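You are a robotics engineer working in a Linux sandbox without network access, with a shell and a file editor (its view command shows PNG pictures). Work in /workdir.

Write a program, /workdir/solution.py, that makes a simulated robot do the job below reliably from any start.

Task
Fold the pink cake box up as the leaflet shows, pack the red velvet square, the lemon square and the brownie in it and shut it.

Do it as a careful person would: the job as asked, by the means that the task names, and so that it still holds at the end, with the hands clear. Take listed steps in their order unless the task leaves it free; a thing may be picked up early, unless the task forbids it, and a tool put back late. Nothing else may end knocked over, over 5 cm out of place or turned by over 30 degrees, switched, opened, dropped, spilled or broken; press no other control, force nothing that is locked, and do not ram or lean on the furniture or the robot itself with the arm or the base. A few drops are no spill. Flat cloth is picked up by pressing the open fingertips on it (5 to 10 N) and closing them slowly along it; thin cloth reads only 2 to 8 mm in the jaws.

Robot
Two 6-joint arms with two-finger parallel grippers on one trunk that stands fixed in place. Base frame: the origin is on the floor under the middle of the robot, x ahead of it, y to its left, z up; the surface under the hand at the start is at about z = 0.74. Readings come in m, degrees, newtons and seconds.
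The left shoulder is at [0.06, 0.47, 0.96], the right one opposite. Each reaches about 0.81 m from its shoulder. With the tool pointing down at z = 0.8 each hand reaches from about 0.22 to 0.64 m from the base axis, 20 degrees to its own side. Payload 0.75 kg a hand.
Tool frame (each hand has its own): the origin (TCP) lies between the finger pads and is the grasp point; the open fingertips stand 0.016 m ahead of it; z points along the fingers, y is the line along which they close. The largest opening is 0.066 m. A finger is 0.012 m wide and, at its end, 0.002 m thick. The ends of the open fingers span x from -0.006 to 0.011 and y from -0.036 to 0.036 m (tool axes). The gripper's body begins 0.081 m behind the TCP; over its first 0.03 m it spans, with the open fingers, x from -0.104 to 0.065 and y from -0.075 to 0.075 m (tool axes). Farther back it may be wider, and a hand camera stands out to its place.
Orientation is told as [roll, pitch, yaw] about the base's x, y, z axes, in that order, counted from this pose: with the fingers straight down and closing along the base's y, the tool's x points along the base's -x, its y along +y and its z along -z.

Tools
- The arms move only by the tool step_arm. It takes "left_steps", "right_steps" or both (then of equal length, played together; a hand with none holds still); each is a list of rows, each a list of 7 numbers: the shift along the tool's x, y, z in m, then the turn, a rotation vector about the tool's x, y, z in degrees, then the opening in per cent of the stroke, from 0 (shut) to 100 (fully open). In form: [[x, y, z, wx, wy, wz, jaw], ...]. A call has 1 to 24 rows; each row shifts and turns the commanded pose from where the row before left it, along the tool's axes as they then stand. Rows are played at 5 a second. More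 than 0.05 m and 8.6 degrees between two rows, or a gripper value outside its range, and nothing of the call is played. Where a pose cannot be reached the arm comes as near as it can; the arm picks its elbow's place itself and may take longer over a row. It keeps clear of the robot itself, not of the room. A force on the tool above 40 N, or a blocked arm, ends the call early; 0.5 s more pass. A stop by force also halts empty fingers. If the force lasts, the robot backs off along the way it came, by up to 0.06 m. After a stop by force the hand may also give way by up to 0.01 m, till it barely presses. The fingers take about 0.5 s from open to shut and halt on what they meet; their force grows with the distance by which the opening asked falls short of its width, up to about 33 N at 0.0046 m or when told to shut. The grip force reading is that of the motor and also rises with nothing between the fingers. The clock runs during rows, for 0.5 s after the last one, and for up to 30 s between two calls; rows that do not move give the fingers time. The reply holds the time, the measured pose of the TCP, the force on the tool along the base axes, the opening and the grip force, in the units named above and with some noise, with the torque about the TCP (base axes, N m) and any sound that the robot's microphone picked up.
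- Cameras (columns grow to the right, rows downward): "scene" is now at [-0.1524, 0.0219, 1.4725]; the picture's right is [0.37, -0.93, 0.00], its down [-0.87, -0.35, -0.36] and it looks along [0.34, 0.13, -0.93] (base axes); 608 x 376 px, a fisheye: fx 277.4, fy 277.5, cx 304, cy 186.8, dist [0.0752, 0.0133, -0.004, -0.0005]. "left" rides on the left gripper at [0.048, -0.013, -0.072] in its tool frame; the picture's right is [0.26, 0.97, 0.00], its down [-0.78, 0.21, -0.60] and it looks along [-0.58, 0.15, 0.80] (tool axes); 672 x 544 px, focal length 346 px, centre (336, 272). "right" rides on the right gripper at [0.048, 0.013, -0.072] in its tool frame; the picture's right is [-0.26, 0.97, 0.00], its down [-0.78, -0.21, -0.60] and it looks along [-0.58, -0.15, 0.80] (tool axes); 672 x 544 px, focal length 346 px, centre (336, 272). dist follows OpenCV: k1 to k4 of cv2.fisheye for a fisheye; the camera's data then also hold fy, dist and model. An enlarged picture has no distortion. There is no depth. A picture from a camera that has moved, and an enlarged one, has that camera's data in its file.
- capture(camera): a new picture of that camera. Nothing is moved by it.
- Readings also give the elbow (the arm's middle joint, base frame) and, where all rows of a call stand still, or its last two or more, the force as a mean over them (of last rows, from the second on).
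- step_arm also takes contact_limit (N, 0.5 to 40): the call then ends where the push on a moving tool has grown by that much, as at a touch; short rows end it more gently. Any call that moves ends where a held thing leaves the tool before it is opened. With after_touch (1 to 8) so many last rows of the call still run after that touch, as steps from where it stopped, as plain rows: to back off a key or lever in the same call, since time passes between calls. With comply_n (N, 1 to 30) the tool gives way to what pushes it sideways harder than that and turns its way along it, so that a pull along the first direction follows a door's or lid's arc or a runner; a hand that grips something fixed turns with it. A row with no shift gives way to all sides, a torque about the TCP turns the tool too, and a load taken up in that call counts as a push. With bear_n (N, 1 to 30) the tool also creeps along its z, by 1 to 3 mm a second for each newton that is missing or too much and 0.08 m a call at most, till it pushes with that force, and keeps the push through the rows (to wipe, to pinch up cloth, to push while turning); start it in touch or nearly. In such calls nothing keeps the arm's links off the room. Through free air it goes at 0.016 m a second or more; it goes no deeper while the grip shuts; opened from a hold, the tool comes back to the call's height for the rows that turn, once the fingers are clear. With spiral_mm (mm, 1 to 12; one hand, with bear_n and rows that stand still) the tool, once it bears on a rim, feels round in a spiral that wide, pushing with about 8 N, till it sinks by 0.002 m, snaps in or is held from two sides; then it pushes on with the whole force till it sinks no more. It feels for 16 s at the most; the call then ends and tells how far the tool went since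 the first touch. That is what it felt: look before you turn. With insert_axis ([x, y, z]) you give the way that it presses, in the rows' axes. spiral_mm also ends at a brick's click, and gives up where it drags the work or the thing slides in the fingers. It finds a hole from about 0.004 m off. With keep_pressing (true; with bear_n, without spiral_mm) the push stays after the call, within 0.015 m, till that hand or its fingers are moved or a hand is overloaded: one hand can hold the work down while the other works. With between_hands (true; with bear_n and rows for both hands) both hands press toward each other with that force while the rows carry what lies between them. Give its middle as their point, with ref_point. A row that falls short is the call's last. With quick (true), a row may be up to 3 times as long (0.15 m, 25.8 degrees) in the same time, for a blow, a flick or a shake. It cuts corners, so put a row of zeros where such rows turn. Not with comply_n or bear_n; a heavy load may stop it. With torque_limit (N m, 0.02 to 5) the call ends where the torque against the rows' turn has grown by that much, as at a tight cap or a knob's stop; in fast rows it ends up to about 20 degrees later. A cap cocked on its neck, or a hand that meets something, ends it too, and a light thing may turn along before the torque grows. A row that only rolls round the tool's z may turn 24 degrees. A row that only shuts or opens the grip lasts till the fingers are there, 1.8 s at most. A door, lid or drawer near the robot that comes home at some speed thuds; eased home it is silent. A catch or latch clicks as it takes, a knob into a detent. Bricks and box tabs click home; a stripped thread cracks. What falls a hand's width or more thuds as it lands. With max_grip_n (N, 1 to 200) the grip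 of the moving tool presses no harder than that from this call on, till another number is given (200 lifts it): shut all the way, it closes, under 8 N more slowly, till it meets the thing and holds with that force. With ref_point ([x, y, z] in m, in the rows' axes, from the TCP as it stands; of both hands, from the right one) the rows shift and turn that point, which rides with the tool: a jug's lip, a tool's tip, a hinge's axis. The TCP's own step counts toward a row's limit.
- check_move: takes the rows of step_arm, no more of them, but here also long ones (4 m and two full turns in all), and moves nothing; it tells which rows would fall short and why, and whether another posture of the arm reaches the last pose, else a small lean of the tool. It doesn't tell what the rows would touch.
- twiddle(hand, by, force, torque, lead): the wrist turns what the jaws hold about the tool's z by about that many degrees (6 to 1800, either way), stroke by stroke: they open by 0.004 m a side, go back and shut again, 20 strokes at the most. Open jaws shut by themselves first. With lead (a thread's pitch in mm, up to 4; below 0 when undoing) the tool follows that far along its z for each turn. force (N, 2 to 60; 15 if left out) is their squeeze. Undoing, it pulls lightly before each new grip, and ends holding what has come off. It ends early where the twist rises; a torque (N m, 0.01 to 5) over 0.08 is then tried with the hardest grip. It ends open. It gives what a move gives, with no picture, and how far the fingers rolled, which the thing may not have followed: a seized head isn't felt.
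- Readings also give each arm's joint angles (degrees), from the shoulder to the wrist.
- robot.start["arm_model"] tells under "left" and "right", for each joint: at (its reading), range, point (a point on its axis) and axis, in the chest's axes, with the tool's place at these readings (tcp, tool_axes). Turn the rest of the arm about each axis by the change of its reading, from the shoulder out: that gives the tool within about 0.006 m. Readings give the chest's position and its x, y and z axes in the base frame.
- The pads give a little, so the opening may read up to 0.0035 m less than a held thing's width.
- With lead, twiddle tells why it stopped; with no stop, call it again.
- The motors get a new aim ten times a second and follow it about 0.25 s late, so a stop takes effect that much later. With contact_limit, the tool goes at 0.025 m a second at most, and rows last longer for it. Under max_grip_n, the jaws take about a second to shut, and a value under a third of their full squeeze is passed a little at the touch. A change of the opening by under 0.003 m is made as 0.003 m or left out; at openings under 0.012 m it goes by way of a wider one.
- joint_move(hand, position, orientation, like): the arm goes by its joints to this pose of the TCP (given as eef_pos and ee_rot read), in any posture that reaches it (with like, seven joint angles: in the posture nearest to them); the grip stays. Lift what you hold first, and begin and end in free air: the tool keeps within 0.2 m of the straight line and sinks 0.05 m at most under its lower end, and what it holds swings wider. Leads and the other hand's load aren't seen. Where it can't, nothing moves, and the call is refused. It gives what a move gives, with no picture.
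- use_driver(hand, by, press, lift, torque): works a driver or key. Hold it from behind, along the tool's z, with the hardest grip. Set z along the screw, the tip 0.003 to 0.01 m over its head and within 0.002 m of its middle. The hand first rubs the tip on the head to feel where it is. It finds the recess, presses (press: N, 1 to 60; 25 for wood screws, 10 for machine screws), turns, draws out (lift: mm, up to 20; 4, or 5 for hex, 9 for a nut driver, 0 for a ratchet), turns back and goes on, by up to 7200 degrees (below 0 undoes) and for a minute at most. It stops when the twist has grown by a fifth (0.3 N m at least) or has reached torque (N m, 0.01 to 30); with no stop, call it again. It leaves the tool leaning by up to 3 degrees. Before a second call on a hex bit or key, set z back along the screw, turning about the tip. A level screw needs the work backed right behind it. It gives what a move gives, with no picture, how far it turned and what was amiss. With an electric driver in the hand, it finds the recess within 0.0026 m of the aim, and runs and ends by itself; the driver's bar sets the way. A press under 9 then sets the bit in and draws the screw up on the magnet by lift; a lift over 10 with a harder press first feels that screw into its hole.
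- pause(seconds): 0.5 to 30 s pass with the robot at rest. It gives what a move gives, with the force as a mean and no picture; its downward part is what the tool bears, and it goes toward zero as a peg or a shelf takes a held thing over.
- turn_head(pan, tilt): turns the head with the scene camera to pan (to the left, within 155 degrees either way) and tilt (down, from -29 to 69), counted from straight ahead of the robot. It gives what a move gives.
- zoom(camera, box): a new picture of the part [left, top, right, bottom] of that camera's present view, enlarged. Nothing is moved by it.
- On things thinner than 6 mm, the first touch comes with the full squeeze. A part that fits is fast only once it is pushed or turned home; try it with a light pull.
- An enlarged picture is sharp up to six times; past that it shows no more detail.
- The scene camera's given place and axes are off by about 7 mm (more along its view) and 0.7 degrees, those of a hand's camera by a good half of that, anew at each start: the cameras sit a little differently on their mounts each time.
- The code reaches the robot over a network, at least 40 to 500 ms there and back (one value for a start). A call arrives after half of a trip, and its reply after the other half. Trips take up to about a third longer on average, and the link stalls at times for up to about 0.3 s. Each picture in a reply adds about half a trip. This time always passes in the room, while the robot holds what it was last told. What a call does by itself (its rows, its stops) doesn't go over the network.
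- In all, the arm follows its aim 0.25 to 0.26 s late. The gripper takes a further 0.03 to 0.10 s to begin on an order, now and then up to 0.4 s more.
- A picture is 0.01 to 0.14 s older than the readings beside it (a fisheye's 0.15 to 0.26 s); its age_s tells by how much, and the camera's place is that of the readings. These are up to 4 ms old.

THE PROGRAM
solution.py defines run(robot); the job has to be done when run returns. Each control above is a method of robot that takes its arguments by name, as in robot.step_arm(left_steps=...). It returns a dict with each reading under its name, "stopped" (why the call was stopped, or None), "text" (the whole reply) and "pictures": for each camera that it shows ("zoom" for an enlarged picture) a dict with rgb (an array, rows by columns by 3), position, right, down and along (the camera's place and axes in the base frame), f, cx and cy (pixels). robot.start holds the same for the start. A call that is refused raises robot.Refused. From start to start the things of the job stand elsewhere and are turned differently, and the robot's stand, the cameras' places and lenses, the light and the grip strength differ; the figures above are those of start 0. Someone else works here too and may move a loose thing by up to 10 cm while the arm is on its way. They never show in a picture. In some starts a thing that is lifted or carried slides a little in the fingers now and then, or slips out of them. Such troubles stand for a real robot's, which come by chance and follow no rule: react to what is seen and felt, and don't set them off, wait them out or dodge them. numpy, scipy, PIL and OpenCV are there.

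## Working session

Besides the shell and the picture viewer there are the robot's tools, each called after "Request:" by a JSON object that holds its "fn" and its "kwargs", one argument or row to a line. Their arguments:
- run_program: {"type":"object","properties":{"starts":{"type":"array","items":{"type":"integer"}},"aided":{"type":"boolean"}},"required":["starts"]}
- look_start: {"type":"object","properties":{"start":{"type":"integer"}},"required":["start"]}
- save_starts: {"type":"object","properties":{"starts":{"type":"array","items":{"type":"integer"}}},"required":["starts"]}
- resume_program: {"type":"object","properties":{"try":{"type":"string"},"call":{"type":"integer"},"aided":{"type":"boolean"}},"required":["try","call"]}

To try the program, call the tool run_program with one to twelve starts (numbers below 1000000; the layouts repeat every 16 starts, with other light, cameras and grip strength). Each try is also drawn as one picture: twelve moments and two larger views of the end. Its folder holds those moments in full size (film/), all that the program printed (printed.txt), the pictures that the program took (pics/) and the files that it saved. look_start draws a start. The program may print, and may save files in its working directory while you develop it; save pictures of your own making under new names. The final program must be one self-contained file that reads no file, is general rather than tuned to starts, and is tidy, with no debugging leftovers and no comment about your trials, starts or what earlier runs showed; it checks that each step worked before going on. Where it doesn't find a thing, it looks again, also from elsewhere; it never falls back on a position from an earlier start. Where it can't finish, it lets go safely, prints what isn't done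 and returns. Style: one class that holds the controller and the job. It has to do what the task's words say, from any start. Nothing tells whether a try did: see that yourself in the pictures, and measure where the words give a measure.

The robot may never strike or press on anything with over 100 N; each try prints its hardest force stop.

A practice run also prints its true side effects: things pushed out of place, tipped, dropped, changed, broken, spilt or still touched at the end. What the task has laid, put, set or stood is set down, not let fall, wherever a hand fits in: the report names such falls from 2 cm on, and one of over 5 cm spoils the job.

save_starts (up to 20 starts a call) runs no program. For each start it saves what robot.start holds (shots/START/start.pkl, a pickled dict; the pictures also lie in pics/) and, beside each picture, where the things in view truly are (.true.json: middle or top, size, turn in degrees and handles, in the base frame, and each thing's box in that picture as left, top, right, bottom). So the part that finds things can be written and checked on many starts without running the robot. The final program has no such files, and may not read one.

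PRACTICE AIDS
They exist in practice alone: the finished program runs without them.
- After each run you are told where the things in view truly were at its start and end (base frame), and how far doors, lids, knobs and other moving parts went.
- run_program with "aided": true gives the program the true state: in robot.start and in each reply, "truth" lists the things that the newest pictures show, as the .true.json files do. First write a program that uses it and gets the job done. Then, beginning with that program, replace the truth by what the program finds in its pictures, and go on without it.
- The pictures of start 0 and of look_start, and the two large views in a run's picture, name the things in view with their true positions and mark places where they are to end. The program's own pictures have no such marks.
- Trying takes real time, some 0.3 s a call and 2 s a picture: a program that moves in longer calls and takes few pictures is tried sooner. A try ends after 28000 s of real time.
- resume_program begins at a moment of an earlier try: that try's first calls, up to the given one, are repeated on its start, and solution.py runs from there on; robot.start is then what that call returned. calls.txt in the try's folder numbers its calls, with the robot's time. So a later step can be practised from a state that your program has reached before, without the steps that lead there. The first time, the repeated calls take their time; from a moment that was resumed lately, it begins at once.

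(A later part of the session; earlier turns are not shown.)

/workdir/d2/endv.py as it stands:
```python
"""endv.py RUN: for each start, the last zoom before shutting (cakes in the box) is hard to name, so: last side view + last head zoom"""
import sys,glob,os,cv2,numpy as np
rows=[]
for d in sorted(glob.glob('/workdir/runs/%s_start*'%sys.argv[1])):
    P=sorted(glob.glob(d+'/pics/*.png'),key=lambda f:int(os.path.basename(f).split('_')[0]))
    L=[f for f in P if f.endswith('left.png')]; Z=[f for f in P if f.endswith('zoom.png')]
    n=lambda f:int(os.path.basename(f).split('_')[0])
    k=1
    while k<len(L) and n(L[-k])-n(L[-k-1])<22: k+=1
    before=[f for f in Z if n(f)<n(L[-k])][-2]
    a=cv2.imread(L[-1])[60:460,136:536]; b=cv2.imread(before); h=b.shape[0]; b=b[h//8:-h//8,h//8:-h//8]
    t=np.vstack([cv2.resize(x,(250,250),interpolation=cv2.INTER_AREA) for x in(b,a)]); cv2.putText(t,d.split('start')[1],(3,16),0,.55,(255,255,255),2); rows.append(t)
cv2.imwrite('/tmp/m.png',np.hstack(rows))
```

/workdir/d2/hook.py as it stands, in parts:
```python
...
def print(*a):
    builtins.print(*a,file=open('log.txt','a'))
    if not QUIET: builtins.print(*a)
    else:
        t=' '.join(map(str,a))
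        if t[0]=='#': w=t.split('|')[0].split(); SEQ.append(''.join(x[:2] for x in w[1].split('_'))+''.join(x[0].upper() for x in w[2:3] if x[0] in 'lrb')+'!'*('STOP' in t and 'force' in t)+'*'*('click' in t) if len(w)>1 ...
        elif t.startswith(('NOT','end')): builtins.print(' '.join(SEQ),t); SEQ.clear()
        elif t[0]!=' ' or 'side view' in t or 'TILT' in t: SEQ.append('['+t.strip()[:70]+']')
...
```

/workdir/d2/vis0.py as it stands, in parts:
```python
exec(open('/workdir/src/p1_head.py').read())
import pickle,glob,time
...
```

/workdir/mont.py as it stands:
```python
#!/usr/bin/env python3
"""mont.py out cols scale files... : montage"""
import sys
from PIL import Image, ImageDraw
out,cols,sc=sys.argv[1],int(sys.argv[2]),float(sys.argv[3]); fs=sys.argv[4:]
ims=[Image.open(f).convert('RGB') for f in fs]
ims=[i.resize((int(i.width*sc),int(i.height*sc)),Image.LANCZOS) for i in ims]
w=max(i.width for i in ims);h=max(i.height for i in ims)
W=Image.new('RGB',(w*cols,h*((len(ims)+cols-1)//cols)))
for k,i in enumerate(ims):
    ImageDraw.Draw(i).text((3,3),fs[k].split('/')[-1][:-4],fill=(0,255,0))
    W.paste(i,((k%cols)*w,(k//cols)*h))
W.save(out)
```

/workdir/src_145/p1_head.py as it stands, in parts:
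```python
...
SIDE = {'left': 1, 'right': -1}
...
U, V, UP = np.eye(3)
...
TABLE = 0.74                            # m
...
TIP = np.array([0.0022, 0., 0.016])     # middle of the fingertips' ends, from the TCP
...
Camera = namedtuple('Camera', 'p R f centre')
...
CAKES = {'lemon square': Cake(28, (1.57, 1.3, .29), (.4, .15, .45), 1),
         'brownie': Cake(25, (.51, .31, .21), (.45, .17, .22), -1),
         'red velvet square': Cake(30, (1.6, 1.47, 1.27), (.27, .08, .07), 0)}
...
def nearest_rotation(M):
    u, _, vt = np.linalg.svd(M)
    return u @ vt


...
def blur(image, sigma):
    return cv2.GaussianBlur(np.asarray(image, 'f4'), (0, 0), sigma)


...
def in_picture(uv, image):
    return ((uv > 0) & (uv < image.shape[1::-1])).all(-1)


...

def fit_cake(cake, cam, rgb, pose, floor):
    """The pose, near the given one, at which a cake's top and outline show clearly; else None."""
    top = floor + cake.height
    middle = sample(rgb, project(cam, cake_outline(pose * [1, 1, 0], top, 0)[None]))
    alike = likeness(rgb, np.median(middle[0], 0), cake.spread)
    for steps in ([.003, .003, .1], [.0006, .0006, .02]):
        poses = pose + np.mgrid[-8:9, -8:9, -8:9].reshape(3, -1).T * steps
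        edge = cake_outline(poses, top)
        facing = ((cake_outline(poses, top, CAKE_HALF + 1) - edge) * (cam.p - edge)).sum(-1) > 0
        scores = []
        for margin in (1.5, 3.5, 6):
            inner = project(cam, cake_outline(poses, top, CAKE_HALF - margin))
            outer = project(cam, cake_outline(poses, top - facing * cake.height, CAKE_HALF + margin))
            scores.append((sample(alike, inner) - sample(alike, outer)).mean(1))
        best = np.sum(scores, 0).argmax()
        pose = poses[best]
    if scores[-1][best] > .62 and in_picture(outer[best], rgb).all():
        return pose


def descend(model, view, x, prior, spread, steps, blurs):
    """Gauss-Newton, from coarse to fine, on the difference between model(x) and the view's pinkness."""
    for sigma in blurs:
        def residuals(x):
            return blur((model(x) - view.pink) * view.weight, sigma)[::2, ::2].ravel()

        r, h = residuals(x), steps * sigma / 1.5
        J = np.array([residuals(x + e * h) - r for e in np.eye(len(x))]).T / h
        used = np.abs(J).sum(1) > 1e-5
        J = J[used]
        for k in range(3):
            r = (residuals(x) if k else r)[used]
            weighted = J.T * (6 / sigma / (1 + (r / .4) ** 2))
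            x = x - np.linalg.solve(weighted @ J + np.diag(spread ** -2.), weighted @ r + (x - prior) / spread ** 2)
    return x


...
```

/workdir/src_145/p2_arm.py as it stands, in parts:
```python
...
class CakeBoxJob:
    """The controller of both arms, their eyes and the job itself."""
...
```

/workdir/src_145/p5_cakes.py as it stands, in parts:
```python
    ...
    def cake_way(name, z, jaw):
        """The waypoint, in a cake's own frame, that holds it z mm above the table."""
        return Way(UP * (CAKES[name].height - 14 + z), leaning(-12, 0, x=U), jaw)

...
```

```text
truly, parts that move: pink cake box right outer wall turns from 90 (shut) to 0 (open) degrees: -0 at the start, -0.1 to 90.6 on the way, 89.5 at the end; pink cake box right wall top turns from 90 (shut) to 0 (open) degrees: -0 at the start, -1.4 to 105.8 on the way, 87.7 at the end; pink cake box right front ear turns from 90 (shut) to 0 (open) degrees: -0 at the start, -2.2 to 129.3 on the way, 89.3 at the end; pink cake box right back ear turns from 90 (shut) to 0 (open) degrees: 0 at the start, -18.5 to 134.9 on the way, 89.3 at the end; pink cake box right inner wall turns from 90 (shut) to 0 (open) degrees: 0 at the start, 0 to 114.3 on the way, 91.6 at the end; pink cake box left lid wing turns from 90 (shut) to 0 (open) degrees: 0 at the start, 0 to 172 on the way, 93.7 at the end; pink cake box left back ear turns from 90 (shut) to 0 (open) degrees: 0 at the start, -18.5 to 133.3 on the way, 89.3 at the end; pink cake box front wall turns from 90 (shut) to 0 (open) degrees: -0 at the start, -0 to 121.7 on the way, 90.5 at the end
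pack_cake: the lemon square was not between the fingers

start 109: the program ran to its end; ended at 1338 s after 610 calls; force stops 1, the hardest at 40 N; side effects: none; picture: runs/146_start109/film.png
truly, at the start (base frame, m): pink cake box middle [0.347, 0.011, 0.741], turned -114.0 degrees; red velvet square middle [0.294, 0.311, 0.755], turned -76.0 degrees; pink cake box inside top [0.35, 0.009, 0.743], turned -114.0 degrees; lemon square middle [0.469, 0.316, 0.754], turned 116.0 degrees; brownie middle [0.552, -0.286, 0.752], turned 126.0 degrees; pink cake box right back ear middle [0.361, -0.131, 0.741], turned to 0.0 degrees (shut 90.0, open 0.0); pink cake box right outer wall middle [0.291, -0.115, 0.741], turned to -0.0 degrees (shut 90.0, open 0.0); pink cake box right wall top middle [0.278, -0.144, 0.741], turned to -0.0 degrees (shut 90.0, open 0.0); pink cake box right inner wall middle [0.265, -0.173, 0.741], turned to 0.0 degrees (shut 90.0, open 0.0); pink cake box right lid wing middle [0.43, -0.155, 0.741], turned to 0.0 degrees (shut 90.0, open 0.0); pink cake box right front ear middle [0.231, -0.073, 0.741], turned to -0.0 degrees (shut 90.0, open 0.0); pink cake box back wall middle [0.413, -0.019, 0.741], turned to -0.0 degrees (shut 90.0, open 0.0); pink cake box left inner wall middle [0.429, 0.195, 0.741], turned to -0.0 degrees (shut 90.0, open 0.0); pink cake box lid middle [0.479, -0.048, 0.741], turned to -0.0 degrees (shut 90.0, open 0.0); pink cake box front wall middle [0.28, 0.041, 0.741], turned to -0.0 degrees (shut 90.0, open 0.0); pink cake box left wall top middle [0.416, 0.166, 0.741], turned to -0.0 degrees (shut 90.0, open 0.0)
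truly, at the end (base frame, m): pink cake box middle [0.364, -0.003, 0.741], turned -92.0 degrees; butter cube middle [0.315, -0.433, 0.757], turned -85.0 degrees; butter plate middle [0.315, -0.46, 0.744], turned -90.0 degrees; butter cube middle [0.315, -0.487, 0.757], turned -94.0 degrees; creaming paddle middle [0.445, -0.46, 0.786], turned 0.0 degrees; push pop lid middle [0.43, 0.473, 0.754], turned -90.0 degrees; swirl-topped sponge middle [0.437, 0.572, 0.766], turned -90.0 degrees; pink cake box right wall top middle [0.361, -0.108, 0.8], turned to 90.2 degrees (shut 90.0, open 0.0); pink cake box left wall top middle [0.368, 0.102, 0.8], turned to 89.8 degrees (shut 90.0, open 0.0); pink cake box right outer wall middle [0.361, -0.112, 0.771], turned to 89.5 degrees (shut 90.0, open 0.0); pink cake box left outer wall middle [0.368, 0.105, 0.771], turned to 89.5 degrees (shut 90.0, open 0.0); pink cake box left front ear middle [0.343, 0.103, 0.769], turned to 89.3 degrees (shut 90.0, open 0.0); pink cake box right front ear middle [0.335, -0.107, 0.769], turned to 89.3 degrees (shut 90.0, open 0.0); pink cake box right inner wall middle [0.361, -0.105, 0.771], turned to 89.1 degrees (shut 90.0, open 0.0); pink cake box left inner wall middle [0.368, 0.098, 0.771], turned to 89.5 degrees (shut 90.0, open 0.0); pink cake box right lid wing middle [0.363, -0.099, 0.777], turned to 93.6 degrees (shut 90.0, open 0.0)
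truly, parts that move: pink cake box right back ear turns from 90 (shut) to 0 (open) degrees: 0 at the start, -19.5 to 136 on the way, 89.3 at the end; pink cake box right outer wall turns from 90 (shut) to 0 (open) degrees: -0 at the start, -0.1 to 90.6 on the way, 89.5 at the end; pink cake box right wall top turns from 90 (shut) to 0 (open) degrees: -0 at the start, -1.4 to 106.3 on the way, 90.2 at the end; pink cake box right inner wall turns from 90 (shut) to 0 (open) degrees: 0 at the start, 0 to 116.1 on the way, 89.1 at the end; pink cake box right lid wing turns from 90 (shut) to 0 (open) degrees: 0 at the start, -17.3 to 172 on the way, 93.6 at the end; pink cake box right front ear turns from 90 (shut) to 0 (open) degrees: -0 at the start, -0.5 to 129.2 on the way, 89.3 at the end; pink cake box back wall turns from 90 (shut) to 0 (open) degrees: -0 at the start, -0 to 97.3 on the way, 66.5 at the end; pink cake box left inner wall turns from 90 (shut) to 0 (open) degrees: -0 at the start, -0 to 113.6 on the way, 89.5 at the end
park_cake: the red velvet square was not between the fingers
squeeze_front: the arm was stopped: stopped in row 19 (left hand): the force on the tool passed its limit at 40 N (the readings are from after the stop); the commanded pose is now the measured one

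start 110: the program ran to its end; ended at 1464 s after 644 calls; force stops 0; side effects: none; picture: runs/146_start110/film.png
truly, at the start (base frame, m): pink cake box middle [0.402, 0.035, 0.741], turned -88.0 degrees; red velvet square middle [0.496, 0.223, 0.755], turned -120.0 degrees; pink cake box inside top [0.406, 0.035, 0.743], turned -88.0 degrees; lemon square middle [0.522, 0.317, 0.754], turned -155.0 degrees; brownie middle [0.422, -0.312, 0.752], turned 91.0 degrees; pink cake box left inner wall middle [0.394, 0.236, 0.741], turned to -0.0 degrees (shut 90.0, open 0.0); pink cake box right front ear middle [0.335, -0.091, 0.741], turned to -0.0 degrees (shut 90.0, open 0.0); pink cake box left wall top middle [0.395, 0.205, 0.741], turned to -0.0 degrees (shut 90.0, open 0.0); pink cake box right outer wall middle [0.407, -0.102, 0.741], turned to -0.0 degrees (shut 90.0, open 0.0); pink cake box right wall top middle [0.408, -0.134, 0.741], turned to -0.0 degrees (shut 90.0, open 0.0); pink cake box left outer wall middle [0.397, 0.173, 0.741], turned to -0.0 degrees (shut 90.0, open 0.0); pink cake box right inner wall middle [0.409, -0.166, 0.741], turned to 0.0 degrees (shut 90.0, open 0.0); pink cake box left back ear middle [0.468, 0.162, 0.741], turned to 0.0 degrees (shut 90.0, open 0.0); pink cake box left front ear middle [0.326, 0.156, 0.741], turned to -0.0 degrees (shut 90.0, open 0.0); pink cake box front wall middle [0.329, 0.033, 0.741], turned to -0.0 degrees (shut 90.0, open 0.0); pink cake box right back ear middle [0.478, -0.086, 0.741], turned to 0.0 degrees (shut 90.0, open 0.0)
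truly, at the end (base frame, m): pink cake box middle [0.36, 0.009, 0.741], turned -89.0 degrees; butter cube middle [0.315, -0.433, 0.757], turned -85.0 degrees; butter plate middle [0.315, -0.46, 0.744], turned -90.0 degrees; butter cube middle [0.315, -0.487, 0.757], turned -94.0 degrees; creaming paddle middle [0.445, -0.46, 0.786], turned 0.0 degrees; push pop lid middle [0.43, 0.473, 0.754], turned -90.0 degrees; swirl-topped sponge middle [0.437, 0.572, 0.766], turned -90.0 degrees; pink cake box left wall top middle [0.358, 0.114, 0.8], turned to 90.1 degrees (shut 90.0, open 0.0); pink cake box left outer wall middle [0.358, 0.118, 0.771], turned to 89.5 degrees (shut 90.0, open 0.0); pink cake box left front ear middle [0.332, 0.114, 0.769], turned to 89.3 degrees (shut 90.0, open 0.0); pink cake box right wall top middle [0.362, -0.096, 0.8], turned to 89.1 degrees (shut 90.0, open 0.0); pink cake box left inner wall middle [0.358, 0.11, 0.771], turned to 89.2 degrees (shut 90.0, open 0.0); pink cake box left lid wing middle [0.36, 0.105, 0.777], turned to 94.2 degrees (shut 90.0, open 0.0); pink cake box right outer wall middle [0.362, -0.099, 0.771], turned to 89.5 degrees (shut 90.0, open 0.0); pink cake box right front ear middle [0.337, -0.097, 0.769], turned to 89.3 degrees (shut 90.0, open 0.0); pink cake box right inner wall middle [0.362, -0.092, 0.771], turned to 90.2 degrees (shut 90.0, open 0.0)
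truly, parts that move: pink cake box left inner wall turns from 90 (shut) to 0 (open) degrees: -0 at the start, -0 to 113.4 on the way, 89.2 at the end; pink cake box right front ear turns from 90 (shut) to 0 (open) degrees: -0 at the start, -2.6 to 130.7 on the way, 89.3 at the end; pink cake box left wall top turns from 90 (shut) to 0 (open) degrees: -0 at the start, -1.3 to 100.1 on the way, 90.1 at the end; pink cake box right outer wall turns from 90 (shut) to 0 (open) degrees: -0 at the start, -0.1 to 90.6 on the way, 89.5 at the end; pink cake box right wall top turns from 90 (shut) to 0 (open) degrees: -0 at the start, -1.5 to 99.2 on the way, 89.1 at the end; pink cake box left outer wall turns from 90 (shut) to 0 (open) degrees: -0 at the start, -0.1 to 90.6 on the way, 89.5 at the end; pink cake box right inner wall turns from 90 (shut) to 0 (open) degrees: 0 at the start, 0 to 115 on the way, 90.2 at the end; pink cake box left back ear turns from 90 (shut) to 0 (open) degrees: 0 at the start, -24.8 to 131 on the way, 89.3 at the end
park_cake: the lemon square was not between the fingers

start 111: the program ran to its end; ended at 1453 s after 680 calls; force stops 0; side effects: none; picture: runs/146_start111/film.png
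truly, at the start (base frame, m): pink cake box middle [0.35, 0.075, 0.741], turned -103.0 degrees; red velvet square middle [0.542, 0.236, 0.755], turned -141.0 degrees; pink cake box inside top [0.354, 0.075, 0.743], turned -103.0 degrees; lemon square middle [0.487, 0.317, 0.754], turned -159.0 degrees; brownie middle [0.299, -0.285, 0.752], turned 21.0 degrees; pink cake box left inner wall middle [0.394, 0.272, 0.741], turned to -0.0 degrees (shut 90.0, open 0.0); pink cake box right outer wall middle [0.319, -0.059, 0.741], turned to -0.0 degrees (shut 90.0, open 0.0); pink cake box left wall top middle [0.387, 0.241, 0.741], turned to -0.0 degrees (shut 90.0, open 0.0); pink cake box right back ear middle [0.392, -0.061, 0.741], turned to 0.0 degrees (shut 90.0, open 0.0); pink cake box right wall top middle [0.312, -0.09, 0.741], turned to -0.0 degrees (shut 90.0, open 0.0); pink cake box left outer wall middle [0.38, 0.21, 0.741], turned to -0.0 degrees (shut 90.0, open 0.0); pink cake box left front ear middle [0.307, 0.212, 0.741], turned to -0.0 degrees (shut 90.0, open 0.0); pink cake box right inner wall middle [0.305, -0.121, 0.741], turned to 0.0 degrees (shut 90.0, open 0.0); pink cake box right front ear middle [0.253, -0.03, 0.741], turned to -0.0 degrees (shut 90.0, open 0.0); pink cake box back wall middle [0.421, 0.059, 0.741], turned to -0.0 degrees (shut 90.0, open 0.0); pink cake box right lid wing middle [0.464, -0.071, 0.741], turned to 0.0 degrees (shut 90.0, open 0.0)
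truly, at the end (base frame, m): pink cake box middle [0.366, -0.001, 0.741], turned -89.0 degrees; butter cube middle [0.315, -0.433, 0.757], turned -85.0 degrees; butter plate middle [0.315, -0.46, 0.744], turned -90.0 degrees; butter cube middle [0.315, -0.487, 0.757], turned -94.0 degrees; creaming paddle middle [0.445, -0.46, 0.786], turned 0.0 degrees; push pop lid middle [0.43, 0.473, 0.754], turned -90.0 degrees; swirl-topped sponge middle [0.437, 0.572, 0.766], turned -90.0 degrees; pink cake box left wall top middle [0.364, 0.104, 0.8], turned to 79.8 degrees (shut 90.0, open 0.0); pink cake box right wall top middle [0.368, -0.106, 0.799], turned to 92.1 degrees (shut 90.0, open 0.0); pink cake box left outer wall middle [0.364, 0.108, 0.771], turned to 89.6 degrees (shut 90.0, open 0.0); pink cake box left front ear middle [0.338, 0.104, 0.769], turned to 89.3 degrees (shut 90.0, open 0.0); pink cake box right outer wall middle [0.368, -0.109, 0.771], turned to 89.5 degrees (shut 90.0, open 0.0); pink cake box right front ear middle [0.342, -0.106, 0.769], turned to 89.3 degrees (shut 90.0, open 0.0); pink cake box left inner wall middle [0.364, 0.101, 0.773], turned to 99.4 degrees (shut 90.0, open 0.0); pink cake box left lid wing middle [0.366, 0.095, 0.777], turned to 93.3 degrees (shut 90.0, open 0.0); pink cake box right inner wall middle [0.368, -0.102, 0.771], turned to 87.2 degrees (shut 90.0, open 0.0)
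truly, parts that move: pink cake box left inner wall turns from 90 (shut) to 0 (open) degrees: -0 at the start, -0 to 114.1 on the way, 99.4 at the end; pink cake box right outer wall turns from 90 (shut) to 0 (open) degrees: -0 at the start, -0.1 to 90.6 on the way, 89.5 at the end; pink cake box left wall top turns from 90 (shut) to 0 (open) degrees: -0 at the start, -1.6 to 97.3 on the way, 79.8 at the end; pink cake box right back ear turns from 90 (shut) to 0 (open) degrees: 0 at the start, -22.9 to 136.5 on the way, 89.3 at the end; pink cake box right wall top turns from 90 (shut) to 0 (open) degrees: -0 at the start, -1.4 to 97.2 on the way, 92.1 at the end; pink cake box left outer wall turns from 90 (shut) to 0 (open) degrees: -0 at the start, -0.1 to 90.6 on the way, 89.6 at the end; pink cake box left front ear turns from 90 (shut) to 0 (open) degrees: -0 at the start, -0 to 137.6 on the way, 89.3 at the end; pink cake box right inner wall turns from 90 (shut) to 0 (open) degrees: 0 at the start, 0 to 114.2 on the way, 87.2 at the end
stand_front: a hand did not get to its place
stand_front: a hand did not get to its place

start 112: the program ran to its end; ended at 1326 s after 622 calls; force stops 0; side effects: none; picture: runs/146_start112/film.png
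truly, at the start (base frame, m): pink cake box middle [0.397, -0.014, 0.741], turned -79.0 degrees; red velvet square middle [0.295, 0.29, 0.755], turned 57.0 degrees; pink cake box inside top [0.401, -0.013, 0.743], turned -79.0 degrees; lemon square middle [0.461, 0.26, 0.754], turned -25.0 degrees; brownie middle [0.338, -0.296, 0.752], turned -91.0 degrees; push pop lid middle [0.43, 0.423, 0.754], turned -90.0 degrees; push pop lid middle [0.52, 0.423, 0.754], turned -90.0 degrees; pink cake box right front ear middle [0.351, -0.149, 0.741], turned to -0.0 degrees (shut 90.0, open 0.0); pink cake box left inner wall middle [0.358, 0.184, 0.741], turned to 0.0 degrees (shut 90.0, open 0.0); pink cake box front wall middle [0.325, -0.028, 0.741], turned to -0.0 degrees (shut 90.0, open 0.0); pink cake box left lid wing middle [0.515, 0.129, 0.741], turned to 0.0 degrees (shut 90.0, open 0.0); pink cake box left back ear middle [0.443, 0.121, 0.741], turned to 0.0 degrees (shut 90.0, open 0.0); pink cake box right outer wall middle [0.423, -0.149, 0.741], turned to -0.0 degrees (shut 90.0, open 0.0); pink cake box left wall top middle [0.364, 0.153, 0.741], turned to -0.0 degrees (shut 90.0, open 0.0); pink cake box right wall top middle [0.429, -0.18, 0.741], turned to -0.0 degrees (shut 90.0, open 0.0); pink cake box left outer wall middle [0.371, 0.121, 0.741], turned to -0.0 degrees (shut 90.0, open 0.0)
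truly, at the end (base frame, m): pink cake box middle [0.363, -0.001, 0.741], turned -90.0 degrees; butter cube middle [0.315, -0.483, 0.757], turned -85.0 degrees; push pop lid middle [0.43, 0.423, 0.754], turned -90.0 degrees; butter plate middle [0.315, -0.51, 0.744], turned -90.0 degrees; butter cube middle [0.315, -0.537, 0.757], turned -94.0 degrees; creaming paddle middle [0.445, -0.51, 0.786], turned 0.0 degrees; swirl-topped sponge middle [0.437, 0.522, 0.766], turned -90.0 degrees; push pop lid middle [0.52, 0.423, 0.754], turned -90.0 degrees; flat-topped sponge middle [0.513, 0.522, 0.761], turned -90.0 degrees; pink cake box right wall top middle [0.363, -0.107, 0.8], turned to 85.0 degrees (shut 90.0, open 0.0); pink cake box left wall top middle [0.364, 0.104, 0.8], turned to 89.7 degrees (shut 90.0, open 0.0); sponge board middle [0.475, 0.56, 0.744], turned -90.0 degrees; flat-topped sponge middle [0.437, 0.598, 0.761], turned -90.0 degrees; pink cake box left outer wall middle [0.364, 0.107, 0.771], turned to 89.5 degrees (shut 90.0, open 0.0); pink cake box right outer wall middle [0.363, -0.11, 0.771], turned to 89.5 degrees (shut 90.0, open 0.0); pink cake box left front ear middle [0.338, 0.104, 0.769], turned to 89.3 degrees (shut 90.0, open 0.0)
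truly, parts that move: pink cake box right front ear turns from 90 (shut) to 0 (open) degrees: -0 at the start, -0.6 to 127.7 on the way, 89.3 at the end; pink cake box left inner wall turns from 90 (shut) to 0 (open) degrees: 0 at the start, 0 to 113.3 on the way, 89.6 at the end; pink cake box front wall turns from 90 (shut) to 0 (open) degrees: -0 at the start, -0 to 122.1 on the way, 90.6 at the end; pink cake box left lid wing turns from 90 (shut) to 0 (open) degrees: 0 at the start, 0 to 172 on the way, 93.2 at the end; pink cake box left back ear turns from 90 (shut) to 0 (open) degrees: 0 at the start, -24.4 to 134.7 on the way, 89.3 at the end; pink cake box right outer wall turns from 90 (shut) to 0 (open) degrees: -0 at the start, -0.1 to 90.6 on the way, 89.5 at the end; pink cake box left wall top turns from 90 (shut) to 0 (open) degrees: -0 at the start, -1.6 to 105.1 on the way, 89.7 at the end; pink cake box right wall top turns from 90 (shut) to 0 (open) degrees: -0 at the start, -1.4 to 104.6 on the way, 85 at the end
pack_cake: the red velvet square was not between the fingers

start 113: the program ran to its end; ended at 1349 s after 602 calls; force stops 0; side effects: none; picture: runs/146_start113/film.png
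truly, at the start (base frame, m): pink cake box middle [0.399, 0.019, 0.741], turned -85.0 degrees; red velvet square middle [0.498, 0.305, 0.755], turned 150.0 degrees; pink cake box inside top [0.403, 0.02, 0.743], turned -85.0 degrees; lemon square middle [0.528, 0.227, 0.754], turned -46.0 degrees; brownie middle [0.497, -0.285, 0.752], turned 37.0 degrees; pink cake box left inner wall middle [0.382, 0.22, 0.741], turned to -0.0 degrees (shut 90.0, open 0.0); pink cake box left wall top middle [0.385, 0.189, 0.741], turned to -0.0 degrees (shut 90.0, open 0.0); pink cake box left outer wall middle [0.388, 0.156, 0.741], turned to -0.0 degrees (shut 90.0, open 0.0); pink cake box left front ear middle [0.318, 0.137, 0.741], turned to -0.0 degrees (shut 90.0, open 0.0); pink cake box left back ear middle [0.46, 0.149, 0.741], turned to 0.0 degrees (shut 90.0, open 0.0); pink cake box left lid wing middle [0.533, 0.149, 0.741], turned to 0.0 degrees (shut 90.0, open 0.0); pink cake box right front ear middle [0.338, -0.11, 0.741], turned to -0.0 degrees (shut 90.0, open 0.0); pink cake box front wall middle [0.327, 0.013, 0.741], turned to -0.0 degrees (shut 90.0, open 0.0); pink cake box right outer wall middle [0.411, -0.118, 0.741], turned to -0.0 degrees (shut 90.0, open 0.0); pink cake box right wall top middle [0.413, -0.15, 0.741], turned to -0.0 degrees (shut 90.0, open 0.0); pink cake box right inner wall middle [0.416, -0.181, 0.741], turned to 0.0 degrees (shut 90.0, open 0.0)
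truly, at the end (base frame, m): pink cake box middle [0.359, 0.003, 0.741], turned -93.0 degrees; butter cube middle [0.315, -0.433, 0.757], turned -85.0 degrees; butter plate middle [0.315, -0.46, 0.744], turned -90.0 degrees; butter cube middle [0.315, -0.487, 0.757], turned -94.0 degrees; creaming paddle middle [0.445, -0.46, 0.786], turned 0.0 degrees; push pop lid middle [0.43, 0.473, 0.754], turned -90.0 degrees; swirl-topped sponge middle [0.437, 0.572, 0.766], turned -90.0 degrees; pink cake box left wall top middle [0.364, 0.108, 0.8], turned to 83.9 degrees (shut 90.0, open 0.0); pink cake box right wall top middle [0.354, -0.102, 0.8], turned to 86.4 degrees (shut 90.0, open 0.0); pink cake box left outer wall middle [0.364, 0.111, 0.771], turned to 89.5 degrees (shut 90.0, open 0.0); pink cake box left front ear middle [0.338, 0.109, 0.769], turned to 89.3 degrees (shut 90.0, open 0.0); pink cake box left inner wall middle [0.364, 0.104, 0.772], turned to 95.4 degrees (shut 90.0, open 0.0); pink cake box right outer wall middle [0.354, -0.106, 0.771], turned to 89.5 degrees (shut 90.0, open 0.0); pink cake box left lid wing middle [0.365, 0.098, 0.777], turned to 94.0 degrees (shut 90.0, open 0.0); pink cake box right front ear middle [0.329, -0.101, 0.769], turned to 89.3 degrees (shut 90.0, open 0.0); pink cake box right inner wall middle [0.355, -0.098, 0.772], turned to 92.9 degrees (shut 90.0, open 0.0)
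truly, parts that move: pink cake box left inner wall turns from 90 (shut) to 0 (open) degrees: -0 at the start, -0.1 to 116.7 on the way, 95.4 at the end; pink cake box left wall top turns from 90 (shut) to 0 (open) degrees: -0 at the start, -1.6 to 103.9 on the way, 83.9 at the end; pink cake box left outer wall turns from 90 (shut) to 0 (open) degrees: -0 at the start, -0.1 to 90.6 on the way, 89.5 at the end; pink cake box left front ear turns from 90 (shut) to 0 (open) degrees: -0 at the start, -1.1 to 142.9 on the way, 89.3 at the end; pink cake box left back ear turns from 90 (shut) to 0 (open) degrees: 0 at the start, -24.4 to 135.5 on the way, 89.3 at the end; pink cake box left lid wing turns from 90 (shut) to 0 (open) degrees: 0 at the start, 0 to 172 on the way, 94 at the end; pink cake box right front ear turns from 90 (shut) to 0 (open) degrees: -0 at the start, -0.7 to 128.1 on the way, 89.3 at the end; pink cake box front wall turns from 90 (shut) to 0 (open) degrees: -0 at the start, -0 to 122.3 on the way, 90.6 at the end

start 114: the program ran to its end; ended at 193 s after 126 calls; force stops 0; side effects: none; picture: runs/146_start114/film.png
truly, at the start (base frame, m): pink cake box middle [0.331, 0.067, 0.741], turned -70.0 degrees; red velvet square middle [0.415, 0.312, 0.755], turned -31.0 degrees; pink cake box inside top [0.335, 0.068, 0.743], turned -70.0 degrees; lemon square middle [0.556, 0.323, 0.754], turned -55.0 degrees; brownie middle [0.433, -0.281, 0.752], turned 74.0 degrees; pink cake box left back ear middle [0.356, 0.207, 0.741], turned to 0.0 degrees (shut 90.0, open 0.0); pink cake box left lid wing middle [0.427, 0.226, 0.741], turned to 0.0 degrees (shut 90.0, open 0.0); pink cake box left outer wall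 middle [0.285, 0.196, 0.741], turned to -0.0 degrees (shut 90.0, open 0.0); pink cake box left wall top middle [0.274, 0.227, 0.741], turned to -0.0 degrees (shut 90.0, open 0.0); pink cake box left inner wall middle [0.263, 0.256, 0.741], turned to -0.0 degrees (shut 90.0, open 0.0); pink cake box right front ear middle [0.306, -0.074, 0.741], turned to -0.0 degrees (shut 90.0, open 0.0); pink cake box right outer wall middle [0.377, -0.063, 0.741], turned to -0.0 degrees (shut 90.0, open 0.0); pink cake box right wall top middle [0.388, -0.093, 0.741], turned to -0.0 degrees (shut 90.0, open 0.0); pink cake box back wall middle [0.4, 0.091, 0.741], turned to -0.0 degrees (shut 90.0, open 0.0); pink cake box lid middle [0.467, 0.116, 0.741], turned to -0.0 degrees (shut 90.0, open 0.0); pink cake box right inner wall middle [0.399, -0.123, 0.741], turned to -0.0 degrees (shut 90.0, open 0.0)
truly, at the end (base frame, m): pink cake box middle [0.331, 0.067, 0.741], turned -70.0 degrees; red velvet square middle [0.415, 0.312, 0.755], turned -31.0 degrees; pink cake box inside top [0.335, 0.068, 0.743], turned -70.0 degrees; lemon square middle [0.556, 0.323, 0.754], turned -55.0 degrees; brownie middle [0.428, -0.341, 0.752], turned 83.0 degrees; butter cube middle [0.315, -0.433, 0.757], turned -85.0 degrees; butter plate middle [0.315, -0.46, 0.744], turned -90.0 degrees; butter cube middle [0.315, -0.487, 0.757], turned -94.0 degrees; creaming paddle middle [0.445, -0.46, 0.786], turned 0.0 degrees; push pop lid middle [0.43, 0.473, 0.754], turned -90.0 degrees; pink cake box left inner wall middle [0.263, 0.256, 0.741], turned to -0.0 degrees (shut 90.0, open 0.0); pink cake box left wall top middle [0.274, 0.227, 0.741], turned to -0.0 degrees (shut 90.0, open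 0.0); pink cake box left back ear middle [0.356, 0.207, 0.741], turned to 0.0 degrees (shut 90.0, open 0.0); pink cake box left lid wing middle [0.427, 0.226, 0.741], turned to 0.0 degrees (shut 90.0, open 0.0); pink cake box left outer wall middle [0.285, 0.196, 0.741], turned to -0.0 degrees (shut 90.0, open 0.0); swirl-topped sponge middle [0.437, 0.572, 0.766], turned -90.0 degrees
truly, parts that move: pink cake box left back ear turns from 90 (shut) to 0 (open) degrees: 0 at the start, 0 to 0 on the way, 0 at the end; pink cake box left lid wing turns from 90 (shut) to 0 (open) degrees: 0 at the start, 0 to 0 on the way, 0 at the end; pink cake box left outer wall turns from 90 (shut) to 0 (open) degrees: -0 at the start, -0 to -0 on the way, -0 at the end; pink cake box left wall top turns from 90 (shut) to 0 (open) degrees: -0 at the start, -0 to -0 on the way, -0 at the end; pink cake box left inner wall turns from 90 (shut) to 0 (open) degrees: -0 at the start, -0 to -0 on the way, -0 at the end; pink cake box right front ear turns from 90 (shut) to 0 (open) degrees: -0 at the start, -0 to -0 on the way, -0 at the end; pink cake box right outer wall turns from 90 (shut) to 0 (open) degrees: -0 at the start, -0 to -0 on the way, -0 at the end; pink cake box right wall top turns from 90 (shut) to 0 (open) degrees: -0 at the start, -0 to -0 on the way, -0 at the end
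park_cake: the red velvet square was not between the fingers
park_cake: the red velvet square was not between the fingers
park_cake: the red velvet square was not between the fingers
park_cake: the red velvet square was not between the fingers
park_cake: the red velvet square was not between the fingers
park_cake: the red velvet square was not between the fingers
park_cake: the red velvet square was not between the fingers
Not done: the cakes are in the way of the folding

start 115: the program ran to its end; ended at 1350 s after 613 calls; force stops 0; side effects: none; picture: runs/146_start115/film.png
truly, at the start (base frame, m): pink cake box middle [0.35, -0.027, 0.741], turned -76.0 degrees; red velvet square middle [0.345, 0.232, 0.755], turned 17.0 degrees; pink cake box inside top [0.354, -0.026, 0.743], turned -76.0 degrees; lemon square middle [0.465, 0.226, 0.754], turned -23.0 degrees; brownie middle [0.602, -0.301, 0.752], turned 108.0 degrees; pink cake box left back ear middle [0.39, 0.11, 0.741], turned to 0.0 degrees (shut 90.0, open 0.0); pink cake box left inner wall middle [0.302, 0.168, 0.741], turned to -0.0 degrees (shut 90.0, open 0.0); pink cake box left wall top middle [0.31, 0.138, 0.741], turned to -0.0 degrees (shut 90.0, open 0.0); pink cake box left outer wall middle [0.317, 0.106, 0.741], turned to -0.0 degrees (shut 90.0, open 0.0); pink cake box left lid wing middle [0.462, 0.121, 0.741], turned to 0.0 degrees (shut 90.0, open 0.0); pink cake box left front ear middle [0.251, 0.076, 0.741], turned to -0.0 degrees (shut 90.0, open 0.0); push pop lid middle [0.43, 0.373, 0.754], turned -90.0 degrees; pink cake box back wall middle [0.421, -0.01, 0.741], turned to -0.0 degrees (shut 90.0, open 0.0); pink cake box right front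 ear middle [0.31, -0.165, 0.741], turned to -0.0 degrees (shut 90.0, open 0.0); pink cake box right outer wall middle [0.383, -0.161, 0.741], turned to 0.0 degrees (shut 90.0, open 0.0); pink cake box lid middle [0.49, 0.007, 0.741], turned to -0.0 degrees (shut 90.0, open 0.0)
truly, at the end (base frame, m): pink cake box middle [0.356, 0.003, 0.741], turned -92.0 degrees; push pop lid middle [0.43, 0.373, 0.754], turned -90.0 degrees; swirl-topped sponge middle [0.437, 0.472, 0.766], turned -90.0 degrees; butter cube middle [0.315, -0.533, 0.757], turned -85.0 degrees; push pop lid middle [0.52, 0.373, 0.754], turned -90.0 degrees; butter plate middle [0.315, -0.56, 0.744], turned -90.0 degrees; flat-topped sponge middle [0.437, 0.548, 0.761], turned -90.0 degrees; sponge board middle [0.475, 0.51, 0.744], turned -90.0 degrees; butter cube middle [0.315, -0.587, 0.757], turned -94.0 degrees; creaming paddle middle [0.445, -0.56, 0.786], turned 0.0 degrees; pink cake box left wall top middle [0.36, 0.109, 0.8], turned to 85.2 degrees (shut 90.0, open 0.0); pink cake box left outer wall middle [0.36, 0.112, 0.771], turned to 89.5 degrees (shut 90.0, open 0.0); pink cake box right wall top middle [0.353, -0.102, 0.8], turned to 80.9 degrees (shut 90.0, open 0.0); pink cake box left front ear middle [0.334, 0.109, 0.769], turned to 89.3 degrees (shut 90.0, open 0.0); pink cake box left inner wall middle [0.359, 0.105, 0.772], turned to 94.1 degrees (shut 90.0, open 0.0); pink cake box left lid wing middle [0.361, 0.099, 0.777], turned to 93.0 degrees (shut 90.0, open 0.0)
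truly, parts that move: pink cake box left back ear turns from 90 (shut) to 0 (open) degrees: 0 at the start, -24.9 to 132.6 on the way, 89.3 at the end; pink cake box left inner wall turns from 90 (shut) to 0 (open) degrees: -0 at the start, -0 to 111.6 on the way, 94.1 at the end; pink cake box left wall top turns from 90 (shut) to 0 (open) degrees: -0 at the start, -1.6 to 105 on the way, 85.2 at the end; pink cake box left outer wall turns from 90 (shut) to 0 (open) degrees: -0 at the start, -0.1 to 90.6 on the way, 89.5 at the end; pink cake box left lid wing turns from 90 (shut) to 0 (open) degrees: 0 at the start, 0 to 172 on the way, 93 at the end; pink cake box left front ear turns from 90 (shut) to 0 (open) degrees: -0 at the start, -1.6 to 142.9 on the way, 89.3 at the end; pink cake box back wall turns from 90 (shut) to 0 (open) degrees: -0 at the start, -0 to 93.6 on the way, 91.3 at the end; pink cake box right front ear turns from 90 (shut) to 0 (open) degrees: -0 at the start, -0.4 to 128.6 on the way, 89.3 at the end
```

```bash
cd /workdir; ls runs/146_start114/pics | tail -32 | grep png | tr '\n' ' '; P=runs/146_start114/pics; python3 mont.py /tmp/m.png 3 0.7 $(ls $P/*left.png | tail -2) $(ls $P/*zoom.png | tail -1); python3 d2/endv.py 146 2>&1 | tail -1; cp /tmp/m.png /tmp/e.png; python3 mont.py /tmp/m.png 3 0.7 $(ls $P/*left.png | tail -2) $(ls $P/*zoom.png | tail -1)
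```

```text
108_zoom.png 109_zoom.png 111_left.png 116_zoom.png 117_zoom.png 120_left.png 125_zoom.png 126_zoom.png 128_left.png 133_zoom.png 134_zoom.png 139_left.png 144_zoom.png 145_zoom.png 147_left.png 152_zoom.png 
```

View /tmp/m.png

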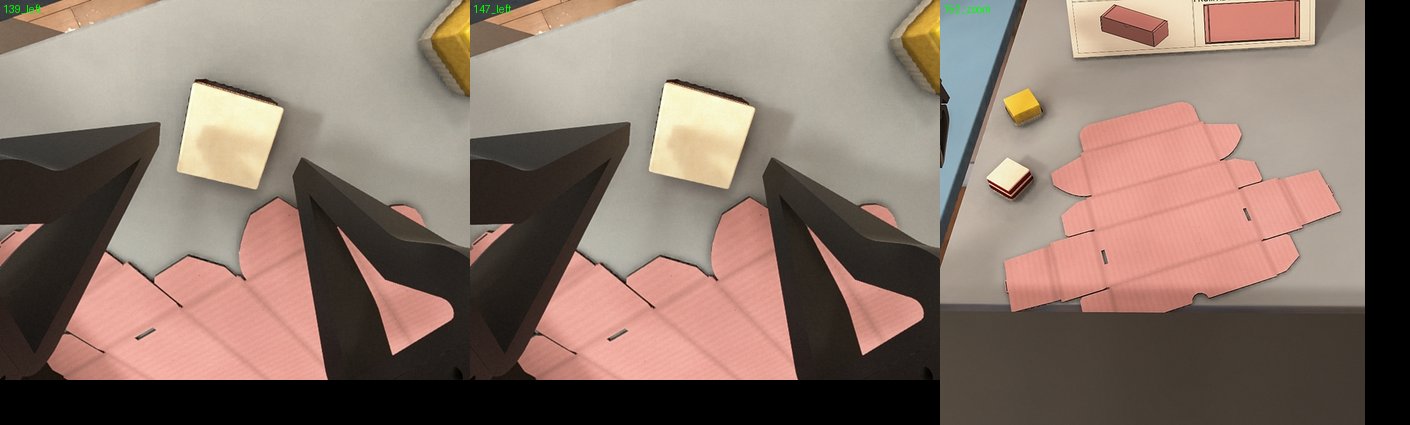

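```bash
cd /workdir && ls runs/*/h*.pk | wc -l; ls runs/*/v*.pk | wc -l; ls runs/*/c*.pk | wc -l; cat runs/146_start114/pics/147_left.json | head -c 600; echo; sed -n 100,108p runs/146_start114/calls.txt | cut -c1-200; ls d2; nproc
```

```text
575
2637
82
{"position": [0.4134, 0.3478, 0.8789], "right": [0.9785, -0.2015, 0.0425], "down": [-0.1979, -0.8628, 0.4653], "along": [-0.0571, -0.4637, -0.8841], "f": 346.3, "cx": 336.0, "cy": 272.0, "age_s": 0.029}
100 143.2 s step_arm
101 144.8 s step_arm
102 149.0 s step_arm
103 149.0 s zoom
104 149.9 s zoom
105 154.9 s step_arm
106 154.9 s capture
107 157.2 s step_arm
108 158.8 s step_arm
ck.py
ck2.py
col.py
ed.py
endv.py
extra.py
fm.py
fuzz.py
hook.py
lagfit.py
lg.py
mock.py
pm.py
reach.py
rt.py
rta.py
sd.py
sv.py
vis0.py
2
```

```bash
cd /workdir && cat > d2/fails.py <<'E'
"""fails.py RUN..: hand views after which the pick was given up (clean runs)"""
import sys,glob,os,cv2,numpy as np
out=[]
for r in sys.argv[1:]:
  for d in sorted(glob.glob('/workdir/runs/%s_start*'%r)):
    if 'between the fingers' not in open(d+'/printed.txt').read(): continue
    C=[l.split()[-1] for l in open(d+'/calls.txt') if l[0].isdigit()]; P=sorted(glob.glob(d+'/pics/*.png'),key=lambda f:int(os.path.basename(f).split('_')[0])); shots=[i for i,c in enumerate(C) if c in('zoom','capture')]; P=P[len(P)-len(shots):]
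    for k,(i,f) in enumerate(zip(shots,P)):
        if C[i]=='capture' and 20<k<len(P)-8 and C[shots[k+1]]=='zoom' and shots[k+1]-i<7:
            t=cv2.resize(cv2.imread(f),None,fx=.4,fy=.4,interpolation=cv2.INTER_AREA); cv2.putText(t,d[-3:]+' '+os.path.basename(f)[:-4],(3,16),0,.5,(0,255,0),1); out.append(t); break
while len(out)%5: out.append(0*out[0])
cv2.imwrite('/tmp/m.png',np.vstack([np.hstack(out[i:i+5]) for i in range(0,len(out),5)]))
E
python3 d2/fails.py 145 146
```

```text
(no output)
```

View /tmp/m.png

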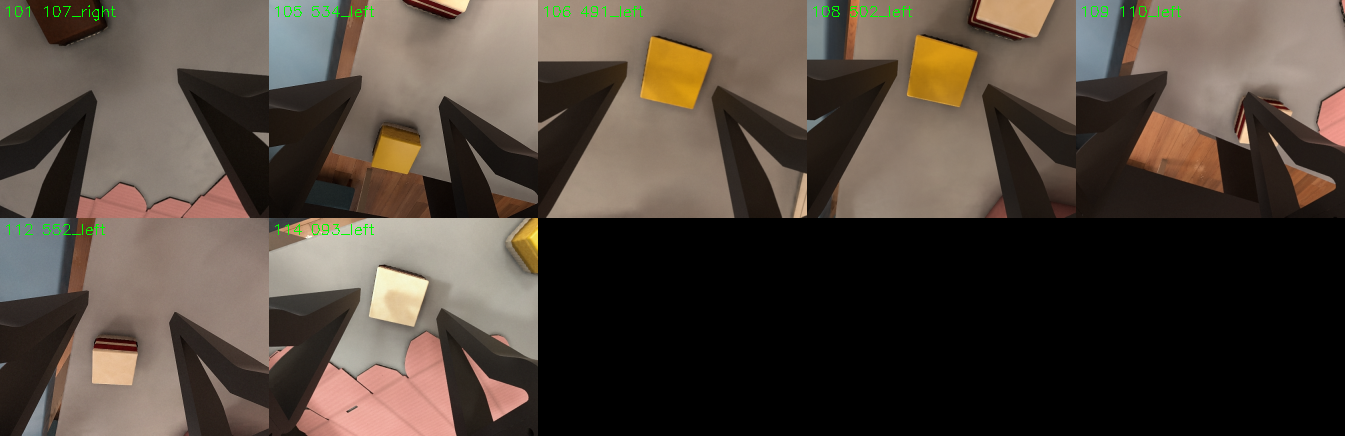

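```bash
cd /workdir && cat > d2/fc.py <<'E'
"""offline data for fit_cake: DEV = (name, cam, rgb, true pose, floor, id); CLEAN = hand views of clean runs with a nominal camera"""
import os,sys,glob,pickle,numpy as np,cv2
exec(''.join(open('/workdir/src/'+f).read() for f in sorted(os.listdir('/workdir/src')) if f.startswith('p')))
def load():
    D=[]
    for f in sorted(glob.glob('/workdir/runs/*/h*.pk')):
        S=pickle.load(open(f,'rb'))
        if 'cake' not in S['tag'] or not S['truth']: continue
        name={'l':'lemon square','b':'brownie','r':'red velvet square'}[S['tag'][-1]]; t=[t for t in S['truth'] if t['name']==name]
        if t: D.append((name,Camera(*S['cam'][1:]),S['pic']['rgb'],np.r_[t[0]['centre'][:2],np.radians(t[0]['yaw'])],f[14:]))
    return D
def nominal(hand,name,z=28):
    w=CakeBoxJob.cake_way(name,z,60); M=np.diag([1.,SIDE[hand],1.]); R=M@w.R@M; g=SIDE[hand]
    axes=nearest_rotation(np.array([[.26*g,.97,0],[-.78,.21*g,-.6],[-.58,.15*g,.8]]).T)
    return Camera(UP*TABLE+w.p/1000+R@(np.array([.0483,-.0128*g,-.0728])-TIP),R@axes,346.,np.array([336.,272]))
def clean(run,start,pic,name):
    hand=pic.split('_')[1]; return name,nominal(hand,name),cv2.imread('/workdir/runs/%d_start%d/pics/%s.png'%(run,start,pic))[...,::-1],np.zeros(3),'%d/%s'%(start,pic)
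BAD=[clean(146,106,'491_left','lemon square'),clean(146,108,'502_left','lemon square'),clean(146,114,'093_left','red velvet square'),clean(146,114,'147_left','red velvet square')]
E
cat > /tmp/t1.py <<'E'
exec(open('/workdir/d2/fc.py').read())
import inspect
src=open('/workdir/src/p1_head.py').read(); src=src[src.index('def fit_cake'):src.index('def descend')]
exec(src.replace("    if scores[-1][best] > .62","    print(np.round(pose*[1e3,1e3,57.3],1),np.round([s[best] for s in scores],2),in_picture(outer[best],rgb).all(),np.median(middle[0],0))\n    if scores[-1][best] > .62"))
for name,cam,rgb,pose,i in BAD: print(i,end=' '); fit_cake(CAKES[name],cam,blur(rgb,1),pose,0)
E
python3 /tmp/t1.py; grep -n -A12 "capture" runs/146_start106/calls.txt | awk -F'[:-]' '{print $2}' | awk '$1>425 && $1<470 {printf "%s:%s ", $1,$4}'
```

```text
106/491_left [ 5.4 -0.6  0. ] [0.92 0.93 0.94] True [202.60403 142.70204  20.42651]
108/502_left [7.2 2.4 0. ] [0.93 0.92 0.93] True [185.31581  130.08632   22.248333]
114/093_left [ 3.   6.6 -1.1] [0.42 0.37 0.55] True [226.40833 199.50214 155.65765]
114/147_left [4.8 4.2 0. ] [0.4  0.39 0.68] True [230.64249 204.0617  160.81047]
426:capture 427:step_arm 428:step_arm 429:step_arm 430:step_arm 431:capture 432:step_arm 433:step_arm 434:step_arm 435:step_arm 436:capture 437:step_arm 438:step_arm 439:step_arm 440:step_arm 441:zoom 442:zoom 443:step_arm 444:step_arm 445:capture 446:step_arm 447:step_arm 448:step_arm 449:step_arm 450:step_arm 451:capture 452:step_arm 453:step_arm 454:step_arm 455:step_arm 456:step_arm 457:step_arm 458:step_arm 459:step_arm 460:step_arm 461:step_arm 462:step_arm 463:step_arm 
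```

```bash
cd /workdir && for s in 106 108; do ls runs/146_start$s/pics | grep left.png | awk -F_ '$1>455 && $1<525' | tr '\n' ' '; echo; done; python3 mont.py /tmp/m.png 6 0.35 $(ls runs/146_start106/pics/4[6-9]*left.png | tail -5) $(ls runs/146_start106/pics/50*left.png | head -1) $(ls runs/146_start108/pics/{4[7-9],50}*left.png | tail -5) $(ls runs/146_start108/pics/51*left.png | head -1); for f in runs/146_start106/pics/4[6-9]*left.json runs/146_start106/pics/50*left.json runs/146_start108/pics/{4[7-9],5[01]}*left.json; do python3 -c "
import json,sys,numpy as np;j=json.load(open('$f'));print('$f'[13:-10],j['position'],round(np.degrees(np.arctan2(j['right'][1],j['right'][0])),1))"; done
```

```text
477_left.png 481_left.png 486_left.png 491_left.png 501_left.png 507_left.png 
492_left.png 496_left.png 499_left.png 502_left.png 517_left.png 521_left.png 
t106/pics/477 [0.5628, 0.3323, 0.8787] -15.9
t106/pics/481 [0.563, 0.3337, 0.8707] -6.5
t106/pics/486 [0.5712, 0.3345, 0.8699] -24.7
t106/pics/491 [0.5654, 0.3336, 0.8698] -15.5
t106/pics/501 [0.5621, 0.3318, 0.8784] -16.0
t106/pics/507 [0.5633, 0.3336, 0.8694] -6.6
t108/pics/492 [0.5594, 0.2814, 0.8777] -64.6
t108/pics/496 [0.5594, 0.2874, 0.8702] -55.1
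t108/pics/499 [0.5659, 0.2785, 0.8697] -74.6
t108/pics/502 [0.5616, 0.2799, 0.8707] -65.9
t108/pics/517 [0.5576, 0.2837, 0.878] -64.2
```

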